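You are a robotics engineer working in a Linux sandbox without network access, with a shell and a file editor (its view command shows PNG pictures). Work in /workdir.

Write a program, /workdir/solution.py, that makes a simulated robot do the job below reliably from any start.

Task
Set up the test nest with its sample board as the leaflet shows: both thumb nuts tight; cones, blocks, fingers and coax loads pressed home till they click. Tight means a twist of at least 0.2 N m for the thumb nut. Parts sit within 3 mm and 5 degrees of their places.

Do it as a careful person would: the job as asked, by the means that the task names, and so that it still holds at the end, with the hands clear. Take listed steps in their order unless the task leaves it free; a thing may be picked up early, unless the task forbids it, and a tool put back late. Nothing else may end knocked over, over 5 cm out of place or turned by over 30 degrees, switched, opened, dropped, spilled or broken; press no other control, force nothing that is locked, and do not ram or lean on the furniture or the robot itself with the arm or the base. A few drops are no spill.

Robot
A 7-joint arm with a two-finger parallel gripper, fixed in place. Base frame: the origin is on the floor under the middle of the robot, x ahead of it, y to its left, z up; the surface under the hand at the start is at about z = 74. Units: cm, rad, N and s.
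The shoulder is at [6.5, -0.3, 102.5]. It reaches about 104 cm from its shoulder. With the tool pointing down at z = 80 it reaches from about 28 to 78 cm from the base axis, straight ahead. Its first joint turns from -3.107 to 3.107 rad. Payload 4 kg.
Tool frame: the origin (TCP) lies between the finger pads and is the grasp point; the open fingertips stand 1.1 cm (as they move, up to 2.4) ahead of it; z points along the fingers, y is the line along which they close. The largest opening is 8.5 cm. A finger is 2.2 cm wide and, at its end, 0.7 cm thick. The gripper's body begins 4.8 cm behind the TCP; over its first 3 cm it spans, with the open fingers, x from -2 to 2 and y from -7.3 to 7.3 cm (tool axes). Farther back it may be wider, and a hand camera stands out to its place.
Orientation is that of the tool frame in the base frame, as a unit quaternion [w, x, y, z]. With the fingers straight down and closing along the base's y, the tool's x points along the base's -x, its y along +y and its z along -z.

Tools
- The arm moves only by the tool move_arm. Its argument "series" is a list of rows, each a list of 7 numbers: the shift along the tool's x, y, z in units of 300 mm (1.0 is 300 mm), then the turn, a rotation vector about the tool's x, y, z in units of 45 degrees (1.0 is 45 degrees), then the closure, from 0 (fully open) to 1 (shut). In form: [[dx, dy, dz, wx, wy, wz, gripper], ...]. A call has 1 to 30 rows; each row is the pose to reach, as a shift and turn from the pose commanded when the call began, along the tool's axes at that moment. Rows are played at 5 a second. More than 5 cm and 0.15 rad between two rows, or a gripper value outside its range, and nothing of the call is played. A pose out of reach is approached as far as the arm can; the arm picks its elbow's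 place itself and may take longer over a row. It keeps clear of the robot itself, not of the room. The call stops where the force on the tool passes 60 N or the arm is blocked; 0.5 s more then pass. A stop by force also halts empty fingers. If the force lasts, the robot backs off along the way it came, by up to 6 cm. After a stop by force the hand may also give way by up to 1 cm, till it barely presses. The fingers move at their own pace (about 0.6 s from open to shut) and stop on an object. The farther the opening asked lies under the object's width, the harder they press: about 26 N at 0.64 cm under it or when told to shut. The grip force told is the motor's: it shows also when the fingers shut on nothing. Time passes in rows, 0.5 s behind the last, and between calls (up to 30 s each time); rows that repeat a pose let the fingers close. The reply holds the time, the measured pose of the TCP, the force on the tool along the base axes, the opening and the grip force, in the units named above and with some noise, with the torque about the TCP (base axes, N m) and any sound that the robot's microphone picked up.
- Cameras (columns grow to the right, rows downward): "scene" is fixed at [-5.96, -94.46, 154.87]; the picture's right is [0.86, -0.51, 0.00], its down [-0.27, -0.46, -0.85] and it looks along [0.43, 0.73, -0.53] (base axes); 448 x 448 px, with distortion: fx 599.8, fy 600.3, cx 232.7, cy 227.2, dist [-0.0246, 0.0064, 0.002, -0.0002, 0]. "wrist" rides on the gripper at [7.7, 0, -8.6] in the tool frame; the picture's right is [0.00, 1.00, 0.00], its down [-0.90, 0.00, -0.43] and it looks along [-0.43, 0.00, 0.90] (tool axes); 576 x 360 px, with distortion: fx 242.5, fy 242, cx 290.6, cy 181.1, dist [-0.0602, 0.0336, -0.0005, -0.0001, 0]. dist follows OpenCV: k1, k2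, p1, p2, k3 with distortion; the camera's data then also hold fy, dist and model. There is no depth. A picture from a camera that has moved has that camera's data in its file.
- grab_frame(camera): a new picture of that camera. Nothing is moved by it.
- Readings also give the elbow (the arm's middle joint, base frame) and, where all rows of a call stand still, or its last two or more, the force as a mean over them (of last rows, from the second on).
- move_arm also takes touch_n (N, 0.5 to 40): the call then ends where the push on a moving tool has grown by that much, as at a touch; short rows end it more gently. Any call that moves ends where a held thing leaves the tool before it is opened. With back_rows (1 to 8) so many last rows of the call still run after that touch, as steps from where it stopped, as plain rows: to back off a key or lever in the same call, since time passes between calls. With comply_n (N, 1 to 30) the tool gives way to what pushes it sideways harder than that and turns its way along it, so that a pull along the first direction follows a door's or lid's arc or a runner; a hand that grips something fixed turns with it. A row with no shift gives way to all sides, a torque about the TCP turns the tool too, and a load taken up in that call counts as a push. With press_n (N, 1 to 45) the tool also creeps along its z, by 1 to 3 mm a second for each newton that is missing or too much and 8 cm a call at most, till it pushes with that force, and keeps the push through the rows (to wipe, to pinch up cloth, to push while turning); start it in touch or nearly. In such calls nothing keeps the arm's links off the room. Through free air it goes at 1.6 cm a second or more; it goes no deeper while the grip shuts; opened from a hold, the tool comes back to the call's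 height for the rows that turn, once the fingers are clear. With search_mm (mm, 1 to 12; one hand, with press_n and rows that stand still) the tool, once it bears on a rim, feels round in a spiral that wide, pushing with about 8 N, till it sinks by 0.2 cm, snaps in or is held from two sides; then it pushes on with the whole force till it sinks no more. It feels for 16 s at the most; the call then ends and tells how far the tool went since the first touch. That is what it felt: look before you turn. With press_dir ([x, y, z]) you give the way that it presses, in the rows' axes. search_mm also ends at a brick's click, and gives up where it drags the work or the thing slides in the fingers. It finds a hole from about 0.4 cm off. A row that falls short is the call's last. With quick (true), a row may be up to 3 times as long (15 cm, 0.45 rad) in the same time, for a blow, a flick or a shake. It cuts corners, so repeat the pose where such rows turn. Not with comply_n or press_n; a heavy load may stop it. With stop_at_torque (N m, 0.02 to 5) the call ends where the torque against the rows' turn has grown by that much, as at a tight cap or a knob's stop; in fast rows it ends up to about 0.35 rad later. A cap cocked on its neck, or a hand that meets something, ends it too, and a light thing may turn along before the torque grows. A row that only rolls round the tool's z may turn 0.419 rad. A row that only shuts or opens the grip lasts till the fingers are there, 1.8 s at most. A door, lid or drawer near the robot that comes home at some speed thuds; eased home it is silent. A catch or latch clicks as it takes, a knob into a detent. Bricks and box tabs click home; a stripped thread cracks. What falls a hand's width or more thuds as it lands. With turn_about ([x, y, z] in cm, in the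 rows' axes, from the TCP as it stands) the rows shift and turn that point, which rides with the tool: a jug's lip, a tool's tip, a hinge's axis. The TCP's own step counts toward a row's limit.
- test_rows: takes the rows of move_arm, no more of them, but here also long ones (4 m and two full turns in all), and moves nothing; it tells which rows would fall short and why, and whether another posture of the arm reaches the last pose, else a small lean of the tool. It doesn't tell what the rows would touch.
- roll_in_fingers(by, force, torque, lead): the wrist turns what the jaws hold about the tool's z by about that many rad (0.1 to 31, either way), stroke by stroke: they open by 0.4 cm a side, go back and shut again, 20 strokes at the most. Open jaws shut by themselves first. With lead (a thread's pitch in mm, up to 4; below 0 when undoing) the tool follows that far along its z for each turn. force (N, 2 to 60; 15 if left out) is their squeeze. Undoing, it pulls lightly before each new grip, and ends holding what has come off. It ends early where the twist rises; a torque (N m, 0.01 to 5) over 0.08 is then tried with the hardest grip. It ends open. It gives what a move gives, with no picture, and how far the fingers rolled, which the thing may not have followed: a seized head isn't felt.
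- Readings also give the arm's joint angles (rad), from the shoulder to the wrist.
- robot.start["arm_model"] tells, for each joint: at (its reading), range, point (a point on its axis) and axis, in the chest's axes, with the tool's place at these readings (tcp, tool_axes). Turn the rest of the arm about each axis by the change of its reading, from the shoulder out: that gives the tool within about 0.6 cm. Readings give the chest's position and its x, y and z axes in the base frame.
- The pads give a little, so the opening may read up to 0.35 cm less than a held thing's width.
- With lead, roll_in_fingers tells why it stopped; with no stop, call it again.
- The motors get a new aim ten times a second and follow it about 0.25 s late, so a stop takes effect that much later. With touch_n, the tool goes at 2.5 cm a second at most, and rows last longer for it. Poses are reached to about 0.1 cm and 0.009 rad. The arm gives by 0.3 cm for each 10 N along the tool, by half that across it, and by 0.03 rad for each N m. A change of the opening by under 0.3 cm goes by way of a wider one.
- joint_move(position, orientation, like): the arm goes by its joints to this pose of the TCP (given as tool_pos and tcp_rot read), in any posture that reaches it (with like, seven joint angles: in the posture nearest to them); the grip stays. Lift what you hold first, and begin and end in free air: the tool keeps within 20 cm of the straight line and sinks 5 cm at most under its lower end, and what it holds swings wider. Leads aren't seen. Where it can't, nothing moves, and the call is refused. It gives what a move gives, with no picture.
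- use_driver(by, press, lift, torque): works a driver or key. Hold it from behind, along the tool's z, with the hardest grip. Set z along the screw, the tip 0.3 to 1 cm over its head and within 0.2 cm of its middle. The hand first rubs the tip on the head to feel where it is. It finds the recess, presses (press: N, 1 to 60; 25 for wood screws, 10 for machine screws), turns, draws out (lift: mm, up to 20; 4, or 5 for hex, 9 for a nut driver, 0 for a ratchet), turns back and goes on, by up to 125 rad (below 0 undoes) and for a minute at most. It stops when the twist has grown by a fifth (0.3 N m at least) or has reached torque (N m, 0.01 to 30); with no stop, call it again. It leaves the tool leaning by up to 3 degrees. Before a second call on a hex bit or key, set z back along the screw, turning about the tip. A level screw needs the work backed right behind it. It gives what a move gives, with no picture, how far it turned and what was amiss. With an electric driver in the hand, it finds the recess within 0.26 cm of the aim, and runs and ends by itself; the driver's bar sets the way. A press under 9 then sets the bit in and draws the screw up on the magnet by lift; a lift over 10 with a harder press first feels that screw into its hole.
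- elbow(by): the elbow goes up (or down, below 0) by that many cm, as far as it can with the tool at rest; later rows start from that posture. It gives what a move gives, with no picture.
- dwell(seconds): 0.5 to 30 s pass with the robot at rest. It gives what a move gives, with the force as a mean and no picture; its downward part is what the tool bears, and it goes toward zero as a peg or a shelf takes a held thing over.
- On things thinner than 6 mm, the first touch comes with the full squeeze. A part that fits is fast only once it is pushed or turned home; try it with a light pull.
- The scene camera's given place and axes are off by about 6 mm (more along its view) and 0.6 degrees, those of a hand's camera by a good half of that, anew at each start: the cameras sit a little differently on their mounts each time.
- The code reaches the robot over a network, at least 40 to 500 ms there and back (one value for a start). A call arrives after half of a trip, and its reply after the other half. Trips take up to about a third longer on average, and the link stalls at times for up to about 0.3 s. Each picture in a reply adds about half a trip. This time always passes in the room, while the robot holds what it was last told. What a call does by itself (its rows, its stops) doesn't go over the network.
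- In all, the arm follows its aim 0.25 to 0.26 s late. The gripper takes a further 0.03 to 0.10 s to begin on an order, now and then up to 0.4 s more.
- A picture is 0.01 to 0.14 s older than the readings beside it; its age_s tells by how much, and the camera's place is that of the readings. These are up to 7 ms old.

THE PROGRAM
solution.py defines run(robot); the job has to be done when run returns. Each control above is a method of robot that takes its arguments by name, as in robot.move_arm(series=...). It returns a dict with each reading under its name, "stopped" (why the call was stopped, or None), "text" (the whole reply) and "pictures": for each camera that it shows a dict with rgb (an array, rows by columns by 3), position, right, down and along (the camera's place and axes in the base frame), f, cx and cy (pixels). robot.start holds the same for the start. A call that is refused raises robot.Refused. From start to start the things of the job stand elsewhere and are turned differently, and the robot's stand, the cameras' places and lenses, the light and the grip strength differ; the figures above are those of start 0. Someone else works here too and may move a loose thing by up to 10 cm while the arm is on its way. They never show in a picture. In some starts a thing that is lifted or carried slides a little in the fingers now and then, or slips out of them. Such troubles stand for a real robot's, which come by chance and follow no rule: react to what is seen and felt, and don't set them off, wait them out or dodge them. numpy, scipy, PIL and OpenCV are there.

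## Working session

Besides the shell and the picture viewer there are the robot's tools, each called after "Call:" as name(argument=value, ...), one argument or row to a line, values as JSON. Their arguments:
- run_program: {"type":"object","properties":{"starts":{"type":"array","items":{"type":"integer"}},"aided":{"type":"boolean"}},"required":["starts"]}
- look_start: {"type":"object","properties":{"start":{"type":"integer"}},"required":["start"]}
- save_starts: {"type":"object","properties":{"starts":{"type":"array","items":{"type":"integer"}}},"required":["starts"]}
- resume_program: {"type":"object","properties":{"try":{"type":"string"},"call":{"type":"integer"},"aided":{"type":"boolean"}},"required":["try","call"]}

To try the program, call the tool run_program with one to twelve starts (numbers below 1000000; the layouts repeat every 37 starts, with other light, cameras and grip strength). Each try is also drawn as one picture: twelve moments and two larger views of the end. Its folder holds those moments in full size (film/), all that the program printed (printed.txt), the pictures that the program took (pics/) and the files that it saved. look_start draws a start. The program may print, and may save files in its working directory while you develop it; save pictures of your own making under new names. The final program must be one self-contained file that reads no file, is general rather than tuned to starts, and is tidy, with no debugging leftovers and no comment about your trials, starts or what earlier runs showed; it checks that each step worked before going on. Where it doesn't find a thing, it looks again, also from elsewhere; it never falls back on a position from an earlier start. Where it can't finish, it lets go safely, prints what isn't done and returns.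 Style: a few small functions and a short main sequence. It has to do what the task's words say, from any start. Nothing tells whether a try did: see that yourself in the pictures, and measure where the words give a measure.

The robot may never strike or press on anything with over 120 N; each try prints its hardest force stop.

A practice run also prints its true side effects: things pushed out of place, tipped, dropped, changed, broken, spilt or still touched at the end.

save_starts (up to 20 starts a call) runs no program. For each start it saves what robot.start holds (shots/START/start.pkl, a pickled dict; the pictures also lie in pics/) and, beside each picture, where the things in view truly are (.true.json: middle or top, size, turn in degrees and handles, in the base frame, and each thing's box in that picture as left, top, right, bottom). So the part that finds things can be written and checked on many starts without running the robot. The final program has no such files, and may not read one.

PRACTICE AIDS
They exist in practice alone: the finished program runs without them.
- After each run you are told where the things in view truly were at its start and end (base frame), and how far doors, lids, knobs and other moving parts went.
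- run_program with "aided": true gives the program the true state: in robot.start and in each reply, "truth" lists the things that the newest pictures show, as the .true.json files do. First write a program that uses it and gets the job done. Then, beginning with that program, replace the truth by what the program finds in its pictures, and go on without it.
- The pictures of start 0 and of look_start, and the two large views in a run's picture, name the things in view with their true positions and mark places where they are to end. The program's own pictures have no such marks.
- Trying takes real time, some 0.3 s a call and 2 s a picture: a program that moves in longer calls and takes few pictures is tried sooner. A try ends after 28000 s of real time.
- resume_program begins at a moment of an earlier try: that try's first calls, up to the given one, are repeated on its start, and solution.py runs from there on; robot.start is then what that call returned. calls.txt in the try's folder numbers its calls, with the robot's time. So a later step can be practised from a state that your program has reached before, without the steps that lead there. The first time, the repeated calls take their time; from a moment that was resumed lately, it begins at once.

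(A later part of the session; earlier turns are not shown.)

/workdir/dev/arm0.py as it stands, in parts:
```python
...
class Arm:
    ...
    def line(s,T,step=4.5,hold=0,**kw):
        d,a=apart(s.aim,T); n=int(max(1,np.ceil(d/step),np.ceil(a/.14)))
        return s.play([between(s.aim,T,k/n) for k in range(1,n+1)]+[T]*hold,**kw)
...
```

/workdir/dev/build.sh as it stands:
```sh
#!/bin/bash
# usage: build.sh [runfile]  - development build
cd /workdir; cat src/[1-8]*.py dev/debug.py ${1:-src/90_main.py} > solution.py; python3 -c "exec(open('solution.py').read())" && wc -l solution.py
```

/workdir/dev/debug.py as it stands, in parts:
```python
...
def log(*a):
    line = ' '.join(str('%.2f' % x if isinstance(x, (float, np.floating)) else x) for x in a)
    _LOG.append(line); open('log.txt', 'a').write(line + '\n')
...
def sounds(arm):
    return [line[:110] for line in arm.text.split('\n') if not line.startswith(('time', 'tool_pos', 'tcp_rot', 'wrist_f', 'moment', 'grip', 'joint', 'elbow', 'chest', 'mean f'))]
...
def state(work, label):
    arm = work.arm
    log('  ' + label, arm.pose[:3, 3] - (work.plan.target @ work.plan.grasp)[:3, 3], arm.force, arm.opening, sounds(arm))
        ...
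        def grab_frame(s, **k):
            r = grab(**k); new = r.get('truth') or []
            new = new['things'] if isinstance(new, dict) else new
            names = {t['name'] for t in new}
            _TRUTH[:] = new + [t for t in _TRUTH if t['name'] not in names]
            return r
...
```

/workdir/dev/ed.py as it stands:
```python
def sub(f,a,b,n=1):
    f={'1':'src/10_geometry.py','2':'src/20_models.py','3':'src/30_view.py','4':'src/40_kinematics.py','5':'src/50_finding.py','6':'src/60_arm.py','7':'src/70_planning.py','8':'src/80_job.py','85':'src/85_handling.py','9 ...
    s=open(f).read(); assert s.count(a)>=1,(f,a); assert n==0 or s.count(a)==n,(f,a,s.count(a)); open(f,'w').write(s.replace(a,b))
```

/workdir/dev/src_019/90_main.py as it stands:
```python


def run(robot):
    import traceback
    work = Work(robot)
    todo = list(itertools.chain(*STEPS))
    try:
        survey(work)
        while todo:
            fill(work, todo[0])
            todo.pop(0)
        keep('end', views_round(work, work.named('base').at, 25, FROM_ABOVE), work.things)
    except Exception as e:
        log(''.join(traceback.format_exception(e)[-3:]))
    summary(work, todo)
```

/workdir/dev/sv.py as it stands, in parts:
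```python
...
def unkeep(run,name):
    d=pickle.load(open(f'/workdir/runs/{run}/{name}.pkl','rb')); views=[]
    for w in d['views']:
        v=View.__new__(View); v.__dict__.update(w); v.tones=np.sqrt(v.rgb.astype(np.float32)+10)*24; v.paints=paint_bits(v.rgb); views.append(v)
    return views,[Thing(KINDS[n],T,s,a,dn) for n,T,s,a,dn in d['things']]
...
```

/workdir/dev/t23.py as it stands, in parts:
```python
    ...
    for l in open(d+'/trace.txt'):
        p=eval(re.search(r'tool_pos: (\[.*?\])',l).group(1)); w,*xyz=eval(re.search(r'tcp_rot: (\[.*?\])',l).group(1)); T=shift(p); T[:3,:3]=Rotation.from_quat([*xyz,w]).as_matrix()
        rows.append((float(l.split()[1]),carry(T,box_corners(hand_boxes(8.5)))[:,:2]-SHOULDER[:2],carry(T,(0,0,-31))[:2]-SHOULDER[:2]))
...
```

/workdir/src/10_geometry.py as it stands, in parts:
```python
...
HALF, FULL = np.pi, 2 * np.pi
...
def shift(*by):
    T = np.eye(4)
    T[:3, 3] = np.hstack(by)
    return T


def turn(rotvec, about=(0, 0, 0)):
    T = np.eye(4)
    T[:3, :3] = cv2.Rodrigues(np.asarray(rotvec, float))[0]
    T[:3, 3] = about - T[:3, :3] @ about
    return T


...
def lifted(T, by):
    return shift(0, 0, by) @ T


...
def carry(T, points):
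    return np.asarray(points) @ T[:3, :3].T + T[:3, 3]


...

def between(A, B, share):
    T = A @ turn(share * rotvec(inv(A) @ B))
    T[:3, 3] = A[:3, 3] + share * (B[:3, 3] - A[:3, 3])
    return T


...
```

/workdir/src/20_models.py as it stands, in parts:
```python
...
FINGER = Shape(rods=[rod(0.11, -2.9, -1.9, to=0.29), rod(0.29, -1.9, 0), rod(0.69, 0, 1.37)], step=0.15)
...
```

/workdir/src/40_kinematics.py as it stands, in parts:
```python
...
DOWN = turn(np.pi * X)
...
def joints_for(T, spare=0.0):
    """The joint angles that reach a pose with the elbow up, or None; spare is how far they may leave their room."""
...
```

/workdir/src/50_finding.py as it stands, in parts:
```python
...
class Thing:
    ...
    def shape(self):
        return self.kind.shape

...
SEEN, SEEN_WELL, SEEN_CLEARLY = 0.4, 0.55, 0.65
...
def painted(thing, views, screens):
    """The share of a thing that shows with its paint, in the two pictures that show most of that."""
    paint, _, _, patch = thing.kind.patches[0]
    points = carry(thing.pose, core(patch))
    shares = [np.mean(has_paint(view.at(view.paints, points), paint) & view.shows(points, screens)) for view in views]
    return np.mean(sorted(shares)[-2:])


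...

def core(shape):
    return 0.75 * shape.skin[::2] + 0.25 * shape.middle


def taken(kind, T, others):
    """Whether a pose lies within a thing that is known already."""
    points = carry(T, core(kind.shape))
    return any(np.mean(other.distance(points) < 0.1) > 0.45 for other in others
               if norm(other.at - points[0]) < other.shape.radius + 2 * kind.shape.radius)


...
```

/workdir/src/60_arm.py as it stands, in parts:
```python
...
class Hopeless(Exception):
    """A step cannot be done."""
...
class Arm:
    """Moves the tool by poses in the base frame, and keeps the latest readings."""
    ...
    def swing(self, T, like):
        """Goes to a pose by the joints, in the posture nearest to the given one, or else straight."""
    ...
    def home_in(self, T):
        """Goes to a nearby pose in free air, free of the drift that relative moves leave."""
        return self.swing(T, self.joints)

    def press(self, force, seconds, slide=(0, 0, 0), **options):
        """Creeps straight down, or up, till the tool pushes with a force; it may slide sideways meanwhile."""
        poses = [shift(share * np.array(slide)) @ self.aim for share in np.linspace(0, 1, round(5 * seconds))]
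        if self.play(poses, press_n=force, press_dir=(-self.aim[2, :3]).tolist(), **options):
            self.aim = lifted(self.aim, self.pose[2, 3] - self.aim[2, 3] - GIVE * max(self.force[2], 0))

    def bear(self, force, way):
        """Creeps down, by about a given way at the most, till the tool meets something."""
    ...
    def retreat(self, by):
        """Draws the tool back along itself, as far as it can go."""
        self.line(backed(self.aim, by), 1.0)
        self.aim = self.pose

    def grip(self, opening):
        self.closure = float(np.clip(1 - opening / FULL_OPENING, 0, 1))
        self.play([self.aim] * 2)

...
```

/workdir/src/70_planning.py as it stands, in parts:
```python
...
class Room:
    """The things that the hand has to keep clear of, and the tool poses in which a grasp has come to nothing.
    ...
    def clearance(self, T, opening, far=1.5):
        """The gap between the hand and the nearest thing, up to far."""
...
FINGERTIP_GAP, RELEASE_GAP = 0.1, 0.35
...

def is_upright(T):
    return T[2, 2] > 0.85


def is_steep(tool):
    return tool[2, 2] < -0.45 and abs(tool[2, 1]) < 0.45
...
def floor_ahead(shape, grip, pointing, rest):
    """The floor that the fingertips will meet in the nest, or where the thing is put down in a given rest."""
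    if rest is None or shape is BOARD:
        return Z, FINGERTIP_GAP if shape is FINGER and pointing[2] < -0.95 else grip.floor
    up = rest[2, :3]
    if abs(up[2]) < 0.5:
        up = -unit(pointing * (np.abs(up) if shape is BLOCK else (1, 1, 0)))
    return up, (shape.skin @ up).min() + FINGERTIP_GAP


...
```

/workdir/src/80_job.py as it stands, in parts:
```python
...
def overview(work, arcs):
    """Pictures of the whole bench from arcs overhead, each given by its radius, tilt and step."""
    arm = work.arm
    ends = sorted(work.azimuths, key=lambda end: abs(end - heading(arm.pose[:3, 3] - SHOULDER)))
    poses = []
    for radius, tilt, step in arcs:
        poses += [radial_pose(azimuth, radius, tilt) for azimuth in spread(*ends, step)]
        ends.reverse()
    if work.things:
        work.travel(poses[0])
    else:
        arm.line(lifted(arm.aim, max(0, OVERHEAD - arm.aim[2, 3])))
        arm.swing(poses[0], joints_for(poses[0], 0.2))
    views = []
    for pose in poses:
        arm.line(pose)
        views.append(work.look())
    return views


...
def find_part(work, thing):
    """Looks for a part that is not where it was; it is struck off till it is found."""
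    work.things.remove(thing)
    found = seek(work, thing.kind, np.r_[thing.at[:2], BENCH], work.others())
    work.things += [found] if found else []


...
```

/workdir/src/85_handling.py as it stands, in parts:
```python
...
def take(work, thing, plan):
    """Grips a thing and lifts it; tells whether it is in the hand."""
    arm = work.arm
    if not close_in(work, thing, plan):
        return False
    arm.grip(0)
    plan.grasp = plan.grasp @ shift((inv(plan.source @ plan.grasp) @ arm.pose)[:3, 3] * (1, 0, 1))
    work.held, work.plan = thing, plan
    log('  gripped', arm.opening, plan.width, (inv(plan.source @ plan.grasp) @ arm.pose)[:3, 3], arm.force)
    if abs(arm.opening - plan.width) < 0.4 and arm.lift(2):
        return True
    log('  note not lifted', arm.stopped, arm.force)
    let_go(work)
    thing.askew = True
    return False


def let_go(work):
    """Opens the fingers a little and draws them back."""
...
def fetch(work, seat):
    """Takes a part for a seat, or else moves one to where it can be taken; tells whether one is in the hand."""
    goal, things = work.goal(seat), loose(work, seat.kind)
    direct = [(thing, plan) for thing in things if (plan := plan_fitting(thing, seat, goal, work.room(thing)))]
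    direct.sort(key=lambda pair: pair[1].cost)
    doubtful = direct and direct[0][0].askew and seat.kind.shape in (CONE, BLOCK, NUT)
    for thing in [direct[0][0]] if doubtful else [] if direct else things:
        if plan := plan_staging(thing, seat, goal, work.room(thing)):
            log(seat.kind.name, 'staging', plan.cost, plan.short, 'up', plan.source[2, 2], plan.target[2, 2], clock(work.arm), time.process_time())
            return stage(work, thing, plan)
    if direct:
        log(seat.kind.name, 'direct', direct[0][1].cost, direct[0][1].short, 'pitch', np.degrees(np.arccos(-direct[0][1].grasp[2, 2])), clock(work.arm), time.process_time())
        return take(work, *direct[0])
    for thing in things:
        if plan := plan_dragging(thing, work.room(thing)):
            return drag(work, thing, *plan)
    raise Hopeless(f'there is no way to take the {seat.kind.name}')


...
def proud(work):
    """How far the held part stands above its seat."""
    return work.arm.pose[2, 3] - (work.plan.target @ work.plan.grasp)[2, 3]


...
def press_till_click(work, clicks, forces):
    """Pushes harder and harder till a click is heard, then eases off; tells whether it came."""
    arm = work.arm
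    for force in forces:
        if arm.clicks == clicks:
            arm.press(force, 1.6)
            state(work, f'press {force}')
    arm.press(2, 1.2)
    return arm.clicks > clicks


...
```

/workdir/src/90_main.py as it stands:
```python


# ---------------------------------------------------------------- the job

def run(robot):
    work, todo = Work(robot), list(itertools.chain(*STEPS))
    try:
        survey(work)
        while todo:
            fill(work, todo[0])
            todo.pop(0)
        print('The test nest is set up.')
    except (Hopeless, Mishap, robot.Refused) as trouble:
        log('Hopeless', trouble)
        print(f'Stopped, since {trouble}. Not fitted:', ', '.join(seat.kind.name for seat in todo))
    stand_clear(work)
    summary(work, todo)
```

```bash
cd /workdir && python3 - <<'E'
exec(open('dev/ed.py').read())
sub('5','''def core(shape):
    return 0.75 * shape.skin[::2] + 0.25 * shape.middle
''','''def core(shape, T):
    """Points within a shape at a pose; the pin of one that stands is left out, as it may be sunk in a hole."""
    skin = shape.skin[shape.skin[:, 2] >= 0] if is_upright(T) else shape.skin
    return carry(T, 0.75 * skin[::2] + 0.25 * (skin.min(0) + skin.max(0)) / 2)
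''')
sub('5',"points = carry(thing.pose, core(patch))","points = core(patch, thing.pose)")
sub('5',"points = carry(T, core(kind.shape))","points = core(kind.shape, T)")
sub('7','''def is_upright(T):
    return T[2, 2] > 0.85


''','')
sub('1','''def between(A, B, share):''','''def is_upright(T):
    return T[2, 2] > 0.85


def between(A, B, share):''')
sub('7',"return Z, FINGERTIP_GAP if shape is FINGER","return Z, 0.25 if shape is FINGER")
sub('85','''    log('  note not lifted', arm.stopped, arm.force)
    let_go(work)
    thing.askew = True
    return False
''','''    log('  note not lifted', arm.stopped, arm.force)
    missed, thing.askew = abs(arm.opening - plan.width) > 0.4, True
    let_go(work)
    if missed:
        find_part(work, thing)
    return False
''')
sub('85','''    raise Hopeless(f'there is no way to take the {seat.kind.name}')
''','''    if things[0].score > SEEN_WELL:
        raise Hopeless(f'there is no way to take the {seat.kind.name}')
    return find_part(work, things[0])
''')
sub('85','''    arm = work.arm
    arm.bear(5, seat.stroke + 0.8)
    state(work, 'bear')
    if proud(work) > min(seat.stroke - 0.25, 3):
        arm.press(8, 1.6, search_mm=5)
        state(work, 'search')
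    if arm.opening < work.plan.width - 0.5 or proud(work) > seat.stroke - 0.25:
''','''    arm, clicks = work.arm, work.arm.clicks
    arm.bear(5, seat.stroke + 0.8)
    state(work, 'bear')
    if arm.clicks == clicks and proud(work) > min(seat.stroke - 0.25, 3):
        arm.press(8, 1.6, search_mm=5)
        state(work, 'search')
    if arm.clicks == clicks and (arm.opening < work.plan.width - 0.5 or proud(work) > seat.stroke - 0.25):
''')
sub('85','''        if arm.clicks == clicks:
            arm.press(force, 1.6)
            state(work, f'press {force}')
''','''        arm.press(force, 1.6)
        state(work, f'press {force}')
        if arm.clicks > clicks:
            break
''')
E
cat dev/t14.py; grep -ho "heard: [a-z ,]*" runs/02[1-4]_start*/trace.txt | sort | uniq -c | sort -rn; for f in runs/02[1-4]_start*/log.txt; do awk '/^[a-z].* (direct|staging) /{cur=$1; if($2=="block")cur="block"} /heard/{match($0,/heard: [a-z ]*/); print cur, $1, substr($0,RSTART,RLENGTH)}' $f; done | sort | uniq -c
```

```text
exec(open('/workdir/dev/sv.py').read())
for run in sys.argv[1:]:
    views,things=unkeep(run,os.path.basename(sorted(glob.glob(f'runs/{run}/*survey.pkl'))[0])[:-4])
    outline=bench_outline(views); T=things[:1]; t0=time.time(); lack=lambda k:k.count-sum(t.kind is k for t in T); late=[]
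    T+=[t for t in things if t.shape is LEAFLET]
    for fallen in False,True:
        for k in KINDS.values():
            if lack(k):
                new=search(k,lack(k),views,outline,T,fallen); T+=new
                if fallen: late+=[(t.kind.name,round(t.score,2),t.at,t.pose[2,2].round(2),t.askew) for t in new]
    odd=[(t.kind.name,t.at,round(t.score,2)) for t in T if not any(o.kind is t.kind and norm(o.at-t.at)<.4 for o in things)]
    print(run,round(time.time()-t0),[k.name for k in KINDS.values() if lack(k)],sorted((round(float(t.score),2),t.kind.name) for t in T)[:3],'late',late,'odd',odd)
    463 heard: snap
     23 heard: thud
     12 heard: snap 
      7 heard: thud 
      5 heard: pop
      1 heard: thud, thud
      1 heard: pop 
    139 block bear heard: snap
    143 cone press heard: snap
      1 cone search heard: snap
      2 finger bear heard: pop
      3 finger bear heard: snap
     58 load press heard: snap
      5 load search heard: snap
```

```bash
cd /workdir && for f in $(grep -l "pop" runs/0[12]*_start*/trace.txt); do echo "== $f"; grep -n -B2 -A3 "pop" $f | sed -E 's/\| tcp_rot[^|]*\|//; s/\| moment[^|]*//; s/\| gripper_force[^|]*//; s/\| joint angles[^|]*//; s/\| mean force[^|]*//; s/tool_pos: //; s/wrist_force: /F/; s/grip_width: /w/' | cut -c1-150; done 2>&1 | head -120
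```

```text
== runs/019_start4/trace.txt
130-time: 302.8 | [46.55, -3.75, 81.45]  F[0.2, -0.3, -0.5] | w2.82 
131-time: 305.4 | [46.52, -3.77, 80.64]  F[-2.5, 1.3, 4.8] | w2.82 | heard: snap
132:time: 307.2 | [46.55, -3.8, 80.62]  F[-0.7, 1.3, 2.4] | w2.82 | heard: pop
133-time: 308.4 | [46.56, -3.77, 80.53]  F[-0.3, -0.2, 0.3] | w3.56 | heard: snap
134-time: 309.9 | [46.58, -3.76, 83.59]  F[-0.6, -0.6, 0.4] | w3.56 
135-time: 311.2 | [46.6, -3.73, 83.61]  F[-0.5, 0.1, 0.6] | w5.91 
== runs/020_start13/trace.txt
240-time: 683.8 | [49.18, 8.76, 88.76]  F[-1.0, 0.0, -0.6] | w2.82 
241-time: 684.8 | [49.3, 8.86, 82.73]  F[-1.2, -0.1, -0.6] | w2.82 
242:time: 686.4 | [48.95, 8.95, 81.51]  F[0.6, -0.1, 3.8] | w2.82 | heard: pop
243-time: 689.0 | [48.96, 8.97, 81.5]  F[-0.3, -1.3, 6.1] | w2.82 
244-time: 705.8 | [49.75, 8.56, 81.41]  F[1.4, -1.1, 7.4] | w2.82 | the tool went since the first touch: [0.79, -0.4, -0.1]
245-time: 707.0 | [49.71, 8.58, 81.41]  F[1.7, -1.3, 7.5] | w2.82 
--
254-time: 728.6 | [48.56, 9.09, 80.79]  F[2.8, -0.7, 0.8] | w2.82 
255-time: 731.2 | [48.57, 9.1, 80.77]  F[0.4, -1.6, 5.9] | w2.82 
256:time: 747.9 | [48.28, 9.26, 80.8]  F[-1.6, 3.2, 7.4] | w2.82 | the tool went since the first touch: [-0.28, 0.15, 0.0] | heard: pop
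257-time: 749.1 | [48.28, 9.26, 80.8]  F[-1.9, 1.2, 5.8] | w2.82 
258-time: 750.5 | [48.2, 9.11, 82.55]  F[-0.3, 0.0, -0.4] | w2.82 
259-time: 751.8 | [48.14, 9.14, 88.46]  F[0.4, 0.0, 0.0] | w2.82 
== runs/020_start17/trace.txt
79-time: 315.5 | [53.44, 4.39, 80.8]  F[-0.3, -1.1, 0.9] | w2.5 
80-time: 316.9 | [53.41, 4.39, 80.82]  F[-1.1, 0.4, 0.0] | w1.35 
81:time: 319.3 | [53.32, 4.46, 82.85]  F[-0.9, -0.6, -0.2] | w1.35 | heard: pop
82-time: 321.3 | [53.4, 4.43, 83.41]  F[0.4, 0.4, -0.4] | w1.35 
83-time: 323.8 | [53.4, 4.52, 82.1]  F[-0.7, 0.5, 0.2] | w1.35 
84-time: 327.0 | [53.41, 4.4, 81.29]  F[-1.7, -1.6, 5.6] | w1.35 
--
186-time: 556.4 | [52.25, 7.54, 82.55]  F[0.4, 0.0, 0.8] | w6.0 
187-time: 558.6 | [52.33, 7.5, 83.33]  F[-2.7, -1.8, 13.4] | w0.33 
188:time: 561.0 | [52.25, 7.57, 83.31]  F[0.0, -0.3, -0.1] | w3.46 | heard: pop
189-time: 562.7 | [52.09, 7.48, 85.7]  F[-0.1, 0.8, 0.4] | w3.46 
190-time: 564.4 | [52.3, 7.46, 94.82]  F[0.3, 0.0, -0.7] | w3.46 
191-time: 568.4 | [51.52, 7.29, 94.87]  F[0.2, -1.0, 0.1] | w3.46 
== runs/020_start23/trace.txt
323-time: 1038.0 | [46.43, 2.14, 81.62]  F[-1.1, -0.3, 0.1] | w3.87 
324-time: 1039.4 | [46.61, 2.13, 81.71]  F[2.0, 0.4, 1.1] | w2.82 
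325:time: 1041.1 | [46.44, 2.15, 83.81]  F[0.1, -0.1, 0.4] | w2.82 | heard: pop
326-time: 1042.8 | [46.38, 2.13, 89.9]  F[-0.2, 0.0, -0.5] | w2.82 
327-time: 1048.6 | [44.14, 4.88, 89.89]  F[-0.3, 0.2, 0.0] | w2.82 
328-time: 1053.4 | [46.65, 0.03, 83.07]  F[0.2, 0.0, 0.5] | w2.82 
== runs/023_start50/trace.txt
867-time: 4299.4 | [44.64, 8.52, 89.49]  F[-0.2, -0.3, 0.2] | w1.33 
868-time: 4303.2 | [44.62, 8.54, 88.32]  F[0.7, -0.5, -0.4] | w1.33 
869:time: 4309.0 | [44.63, 8.52, 85.68]  F[-0.3, -0.1, 4.6] | w1.33 | heard: pop
870-time: 4311.6 | [44.63, 8.52, 85.68]  F[-0.2, 0.2, -1.0] | w2.13 
871-time: 4313.9 | [45.53, 6.68, 87.67]  F[0.7, -0.7, -0.3] | w2.13 
872-time: 4316.2 | [45.54, 6.7, 87.68]  F[0.7, -0.2, 0.1] | w0.0 
== runs/024_start76/trace.txt
208-time: 628.3 | [57.14, 12.57, 81.5]  F[0.2, 0.3, -0.5] | w2.82 
209-time: 631.0 | [57.15, 12.6, 80.62]  F[-2.2, -0.4, 6.3] | w2.82 | heard: snap
210:time: 632.9 | [57.15, 12.6, 80.6]  F[-0.5, -0.3, 2.9] | w2.82 | heard: pop
211-time: 634.2 | [57.14, 12.57, 80.5]  F[0.4, -0.4, -0.3] | w3.48 | heard: snap
212-time: 635.9 | [57.09, 12.54, 83.44]  F[0.7, -0.4, -1.2] | w3.48 
213-time: 637.3 | [57.08, 12.54, 83.42]  F[0.0, -0.4, 0.1] | w6.3 
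--
510-time: 1747.5 | [61.97, 11.37, 81.61]  F[0.0, 0.1, 0.1] | w1.24 | the tool went since the first touch: [-0.35, -0.13, -0.49] | heard: snap | stoppe
511-time: 1749.0 | [61.97, 11.38, 81.61]  F[-0.8, 0.8, -0.5] | w1.24 
512:time: 1750.4 | [62.1, 11.36, 82.28]  F[0.3, -0.8, 5.7] | w1.24 | heard: pop | stopped in row 4: the force on the tool changed by as much as was as
513-time: 1751.5 | [61.9, 11.35, 82.24]  F[0.1, 0.0, -0.2] | w1.2 
514-time: 1753.7 | [62.11, 11.5, 81.87]  F[-3.9, -0.6, 6.5] | w1.2 
515-time: 1756.8 | [62.11, 11.5, 81.87]  F[-2.4, 0.3, 5.2] | w1.2 
516-time: 1768.2 | [61.99, 11.56, 81.4]  F[0.1, -0.4, 0.2] | w1.2 | the tool went since the first touch: [-0.13, 0.07, -0.47] | heard: snap | stopped 
517-time: 1769.6 | [61.99, 11.56, 81.4]  F[-0.6, -1.0, 0.6] | w1.2 
518:time: 1771.2 | [61.98, 11.56, 83.38]  F[-0.6, -0.4, -0.9] | w1.2 | heard: pop
519-time: 1772.4 | [62.17, 11.44, 82.64]  F[0.2, 0.4, -0.2] | w1.2 
520-time: 1774.4 | [62.33, 11.45, 82.13]  F[-1.3, -0.6, 10.8] | w1.2 
521-time: 1777.5 | [62.33, 11.46, 82.13]  F[0.6, 0.3, 4.7] | w1.2 
522-time: 1789.6 | [62.1, 11.42, 81.2]  F[0.5, 0.5, -1.0] | w1.23 | the tool went since the first touch: [-0.21, -0.05, -0.93] | heard: snap | stopped
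523-time: 1791.0 | [62.1, 11.42, 81.21]  F[0.3, 0.9, -1.4] | w1.23 
524:time: 1792.7 | [62.19, 11.34, 83.31]  F[-0.4, 0.8, 0.2] | w1.18 | heard: pop
525-time: 1797.2 | [50.52, -40.52, 81.43]  F[-0.5, 0.5, 0.4] | w1.18 
526-time: 1798.5 | [50.42, -40.44, 79.91]  F[0.7, -0.3, 0.0] | w1.18 
527-time: 1803.2 | [50.44, -40.44, 77.48]  F[-1.7, 0.7, 3.8] | w1.18 
== runs/024_start85/trace.txt
351-time: 1270.5 | [49.17, 17.39, 89.48]  F[0.5, 0.2, 0.1] | w1.3 
352-time: 1271.8 | [49.26, 17.49, 88.31]  F[-0.5, -0.5, -0.6] | w1.3 
353:time: 1276.4 | [49.23, 17.51, 85.66]  F[0.0, -0.4, 3.9] | w1.3 | heard: pop
354-time: 1278.2 | [49.22, 17.51, 85.67]  F[-0.2, 0.1, 0.1] | w2.08 
355-time: 1279.7 | [50.24, 19.37, 87.58]  F[-0.1, 0.1, -0.5] | w2.08 
356-time: 1281.0 | [50.29, 19.33, 87.6]  F[-0.1, 0.3, -0.3] | w0.01 
```

```bash
cd /workdir && for d in runs/0{19,20,21,22,23,24}_start*; do s=$(grep -o "heard: [a-z ,]*" $d/trace.txt | grep -o "snap" | wc -l); p=$(grep -o "heard: [a-z ,]*" $d/trace.txt | grep -o "pop" | wc -l); fin=$(grep -c "is set up" $d/printed.txt); [ $fin = 1 ] && echo -n "$(basename $d | sed 's/_start/:/')=$s-$p "; done; echo; grep -n "snap\|pop" runs/024_start85/trace.txt | sed -E 's/\| tcp_rot[^|]*\|//; s/\| moment[^|]*//; s/\| gripper_force[^|]*//; s/\| joint angles[^|]*//; s/\| mean force[^|]*//; s/tool_pos: //; s/wrist_force: /F/; s/grip_width: /w/' | cut -c1-150 | tail -8;  sed -n 345,362p runs/024_start85/trace.txt | sed -E 's/\| moment[^|]*//; s/\| gripper_force[^|]*//; s/\| joint angles[^|]*//; s/\| mean force[^|]*//; s/tool_pos: //; s/wrist_force: /F/; s/grip_width: /w/' | cut -c1-170; grep -n "pop" -B8 -A3 runs/024_start85/log.txt | cut -c1-130
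```

```text
020:15=14-0 020:16=14-0 021:25=14-0 021:26=14-0 021:27=14-0 021:28=14-0 021:29=14-0 021:30=14-0 021:31=14-0 021:33=14-0 021:34=14-0 021:35=14-0 021:36=14-0 022:32=14-0 022:35=14-0 023:38=14-0 023:40=14-0 023:42=14-0 023:44=14-0 023:50=14-1 023:59=14-0 023:63=14-0 023:70=14-0 024:74=14-0 024:76=18-4 024:78=14-0 024:80=14-0 024:83=14-0 024:85=14-1 024:87=14-0 024:90=14-0 024:91=14-0 
143:time: 360.1 | [48.86, 17.14, 80.7]  F[-1.0, 2.5, 6.3] | w2.79 | heard: snap
320:time: 1195.1 | [57.14, 15.98, 86.98]  F[0.2, -0.7, 5.0] | w0.02 | heard: snap
353:time: 1276.4 | [49.23, 17.51, 85.66]  F[0.0, -0.4, 3.9] | w1.3 | heard: pop
359:time: 1289.5 | [48.33, 15.76, 86.97]  F[-1.5, -0.6, 6.0] | w0.01 | heard: snap
397:time: 1370.0 | [57.04, 18.57, 87.0]  F[-1.7, -0.8, 4.8] | w0.01 | heard: snap
436:time: 1455.2 | [48.28, 18.32, 86.97]  F[-0.8, 0.2, 3.6] | w0.0 | heard: snap
450:time: 1488.3 | [55.49, 22.26, 80.18]  F[-5.6, -2.4, 19.7] | w1.45 | heard: snap
465:time: 1521.8 | [49.49, 22.07, 80.16]  F[-4.8, -2.0, 18.2] | w1.34 | heard: snap
time: 1254.0 | [49.62, -2.79, 76.61] | tcp_rot: [-0.246, 0.712, 0.587, 0.296] | F[0.1, 0.0, -1.3] | w2.46 
time: 1255.2 | [49.6, -2.75, 76.61] | tcp_rot: [-0.246, 0.712, 0.587, 0.295] | F[0.6, -0.2, 0.1] | w1.3 
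time: 1256.8 | [49.6, -2.78, 78.66] | tcp_rot: [-0.246, 0.712, 0.587, 0.296] | F[0.6, 0.3, 0.8] | w1.3 
time: 1258.6 | [49.48, -2.7, 94.56] | tcp_rot: [-0.245, 0.712, 0.588, 0.295] | F[-0.8, -0.4, 0.4] | w1.3 
time: 1262.2 | [48.34, 5.01, 90.81] | tcp_rot: [-0.131, 0.906, 0.397, 0.071] | F[-0.3, -0.3, -0.6] | w1.3 
time: 1266.5 | [50.92, 16.47, 94.62] | tcp_rot: [-0.03, 0.969, 0.175, 0.173] | F[0.0, 0.3, 0.5] | w1.3 
time: 1270.5 | [49.17, 17.39, 89.48] | tcp_rot: [0.199, 0.794, 0.472, -0.329] | F[0.5, 0.2, 0.1] | w1.3 
time: 1271.8 | [49.26, 17.49, 88.31] | tcp_rot: [0.198, 0.794, 0.472, -0.328] | F[-0.5, -0.5, -0.6] | w1.3 
time: 1276.4 | [49.23, 17.51, 85.66] | tcp_rot: [0.198, 0.794, 0.471, -0.329] | F[0.0, -0.4, 3.9] | w1.3 | heard: pop
time: 1278.2 | [49.22, 17.51, 85.67] | tcp_rot: [0.198, 0.794, 0.472, -0.329] | F[-0.2, 0.1, 0.1] | w2.08 
time: 1279.7 | [50.24, 19.37, 87.58] | tcp_rot: [0.198, 0.794, 0.472, -0.329] | F[-0.1, 0.1, -0.5] | w2.08 
time: 1281.0 | [50.29, 19.33, 87.6] | tcp_rot: [0.196, 0.793, 0.473, -0.33] | F[-0.1, 0.3, -0.3] | w0.01 
time: 1284.8 | [48.29, 15.76, 89.98] | tcp_rot: [-0.003, 1.0, 0.013, -0.001] | F[0.2, -0.6, 0.5] | w0.01 
time: 1285.8 | [48.33, 15.76, 88.93] | tcp_rot: [-0.003, 1.0, 0.014, -0.001] | F[-0.5, -0.8, 0.0] | w0.01 
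time: 1289.5 | [48.33, 15.76, 86.97] | tcp_rot: [-0.003, 1.0, 0.014, 0.0] | F[-1.5, -0.6, 6.0] | w0.01 | heard: snap
time: 1291.4 | [48.33, 15.76, 86.97] | tcp_rot: [-0.003, 1.0, 0.014, -0.001] | F[-0.6, 0.1, 1.2] | w0.01 
time: 1292.7 | [48.33, 15.76, 89.98] | tcp_rot: [-0.003, 1.0, 0.014, 0.0] | F[0.1, 1.0, 0.7] | w0.01 
time: 1297.6 | [48.33, 15.76, 89.96] | tcp_rot: [-0.003, 1.0, 0.014, -0.001] | F[0.7, -0.5, 0.4] | w4.47 
213-  [073_see]
214-  see finger 1 0.77 [0.02 0.11 0.  ] 0.55
215-  [074_see]
216-  gripped 1.30 1.38 [-0.    0.01  0.  ] [ 0.6 -0.2  0.1]
217-  see plate 1 0.97 [0.04 0.04 0.  ] 0.01
218-  [075_see]
219-  hold 0.88 1.02 [-0.    0.03  0.03] [-0.09 -1.39  0.08] 1.30
220-  [076_hold]
221:  bear [-0.01  0.03  0.56] [ 0.  -0.4  3.9] 1.30 ['heard: pop']
222-  top [ 0.   -0.03  0.01] [-0.6  0.1  1.2] True
223-finger staging 0.45 0.00 up 0.00 0.00 t=1292.7 155.43
224-  see finger 1 0.77 [ 0.05 -0.02 -0.  ] 0.32
```

```bash
cd /workdir && tail -3 runs/024_start85/calls.txt; grep -n " 127[0-9]\.\| 128[0-9]\." runs/024_start85/calls.txt; cat > dev/run_pop.py <<'E'

def run(robot):
    robot.start.setdefault('pictures', {})
    if 'wrist' not in robot.start['pictures']:
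        robot.start['pictures'].update(robot.grab_frame(camera='wrist')['pictures'])
    arm = Arm(robot)
    F = [(57.14, 15.98), (48.33, 15.76), (57.04, 18.57), (48.28, 18.32)]
    def at(x, y, z, yaw=0.03): return shift(x, y, z) @ turn(yaw * Z) @ DOWN
    arm.grip(0)
    arm.swing(at(*F[0], 97), joints_for(at(*F[0], 97)))
    for x, y in F:
        arm.line(at(x, y, 90)); arm.home_in(at(x, y, 89))
        arm.bear(5, 2.5); print('bear', (x, y), arm.pose[:3, 3], sounds(arm))
        arm.press(20, 1.6); print(' press', arm.pose[:3, 3], sounds(arm))
        arm.press(2, 1.2); print(' ease', sounds(arm))
        arm.retreat(3)
    for x, y in F:
        arm.grip(2.6); arm.line(at(x, y, 90, HALF / 2 + 0.03)); arm.home_in(at(x, y, 88, HALF / 2 + 0.03)); arm.line(at(x, y, 85.95, HALF / 2 + 0.03), 0.5)
        arm.grip(0); print('grip', (x, y), arm.opening, sounds(arm))
        for k in range(4):
            arm.line(lifted(arm.aim, 0.12)); print(' pull', arm.pose[2, 3].round(2), arm.force, sounds(arm))
        arm.grip(2.6); print(' open', sounds(arm)); arm.retreat(4)
E
dev/build.sh dev/run_pop.py; python3 - <<'E'
exec(open('/workdir/dev/sv.py').read())
views,things=unkeep('024_start85','076_hold'); views,things=unkeep('024_start85','075_see')
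T=shift(49.23,17.51,85.66); T[:3,:3]=Rotation.from_quat([0.794,0.471,-0.329,0.198]).as_matrix()
for t in things:
    if t.done: print(t.kind.name,t.at,Room([t],np.array([[30,-53],[100,-53],[100,75],[30,75]],np.float32)).clearance(T,1.3,9).round(2))
E
```

```text
600 1525.0 s move_arm
601 1526.2 s move_arm
602 1529.2 s move_arm
461:461 1270.5 s move_arm
462:462 1270.6 s grab_frame
463:463 1271.8 s joint_move
464:464 1276.4 s move_arm
465:465 1278.2 s move_arm
466:466 1279.7 s move_arm
467:467 1281.0 s move_arm
468:468 1284.8 s move_arm
469:469 1285.8 s joint_move
470:470 1289.5 s move_arm
1770 solution.py
plate [52.66 17.17 82.8 ] -0.05
yellow block [56.42 17.33 78.46] 6.52
red block [53.92 17.26 78.46] 4.74
blue block [51.42 17.19 78.46] 3.68
green block [48.92 17.11 78.46] 3.63
cone [46.21 19.03 78.8 ] 2.85
cone [59.13 15.41 78.8 ] 6.87
cone [46.33 15.03 78.8 ] 3.15
cone [59.01 19.41 78.8 ] 6.34
sleeve [42.17 16.91 79.9 ] 4.1
sleeve [63.16 17.53 79.9 ] 7.49
nut [42.17 16.91 83.95] 3.04
nut [63.16 17.53 83.95] 5.44
finger [57.09 15.99 82.43] 2.77
board [52.67 17.22 80.67] 2.76
```

```bash
cd /workdir && ls && wc -l src/*.py && cat dev/run_pop.py && cat dev/build.sh dev/final.sh
```

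```text
dev
pics
runs
shots
solution.py
src
start0
v
  191 src/10_geometry.py
   34 src/20_models.py
  188 src/30_view.py
   50 src/40_kinematics.py
  305 src/50_finding.py
  105 src/60_arm.py
  338 src/70_planning.py
  191 src/80_job.py
  306 src/85_handling.py
   17 src/90_main.py
 1725 total

def run(robot):
    robot.start.setdefault('pictures', {})
    if 'wrist' not in robot.start['pictures']:
        robot.start['pictures'].update(robot.grab_frame(camera='wrist')['pictures'])
    arm = Arm(robot)
    F = [(57.14, 15.98), (48.33, 15.76), (57.04, 18.57), (48.28, 18.32)]
    def at(x, y, z, yaw=0.03): return shift(x, y, z) @ turn(yaw * Z) @ DOWN
    arm.grip(0)
    arm.swing(at(*F[0], 97), joints_for(at(*F[0], 97)))
    for x, y in F:
        arm.line(at(x, y, 90)); arm.home_in(at(x, y, 89))
        arm.bear(5, 2.5); print('bear', (x, y), arm.pose[:3, 3], sounds(arm))
        arm.press(20, 1.6); print(' press', arm.pose[:3, 3], sounds(arm))
        arm.press(2, 1.2); print(' ease', sounds(arm))
        arm.retreat(3)
    for x, y in F:
        arm.grip(2.6); arm.line(at(x, y, 90, HALF / 2 + 0.03)); arm.home_in(at(x, y, 88, HALF / 2 + 0.03)); arm.line(at(x, y, 85.95, HALF / 2 + 0.03), 0.5)
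        arm.grip(0); print('grip', (x, y), arm.opening, sounds(arm))
        for k in range(4):
            arm.line(lifted(arm.aim, 0.12)); print(' pull', arm.pose[2, 3].round(2), arm.force, sounds(arm))
        arm.grip(2.6); print(' open', sounds(arm)); arm.retreat(4)
#!/bin/bash
# usage: build.sh [runfile]  - development build
cd /workdir; cat src/[1-8]*.py dev/debug.py ${1:-src/90_main.py} > solution.py; python3 -c "exec(open('solution.py').read())" && wc -l solution.py
#!/bin/bash
# final build: no debug lines
cd /workdir; cat src/[1-9]*.py | grep -vE '^\s*(log|keep|trace|state|summary)\(' > ${1:-solution.py}; python3 -c "exec(open('${1:-solution.py}').read())" && wc -l ${1:-solution.py}
```

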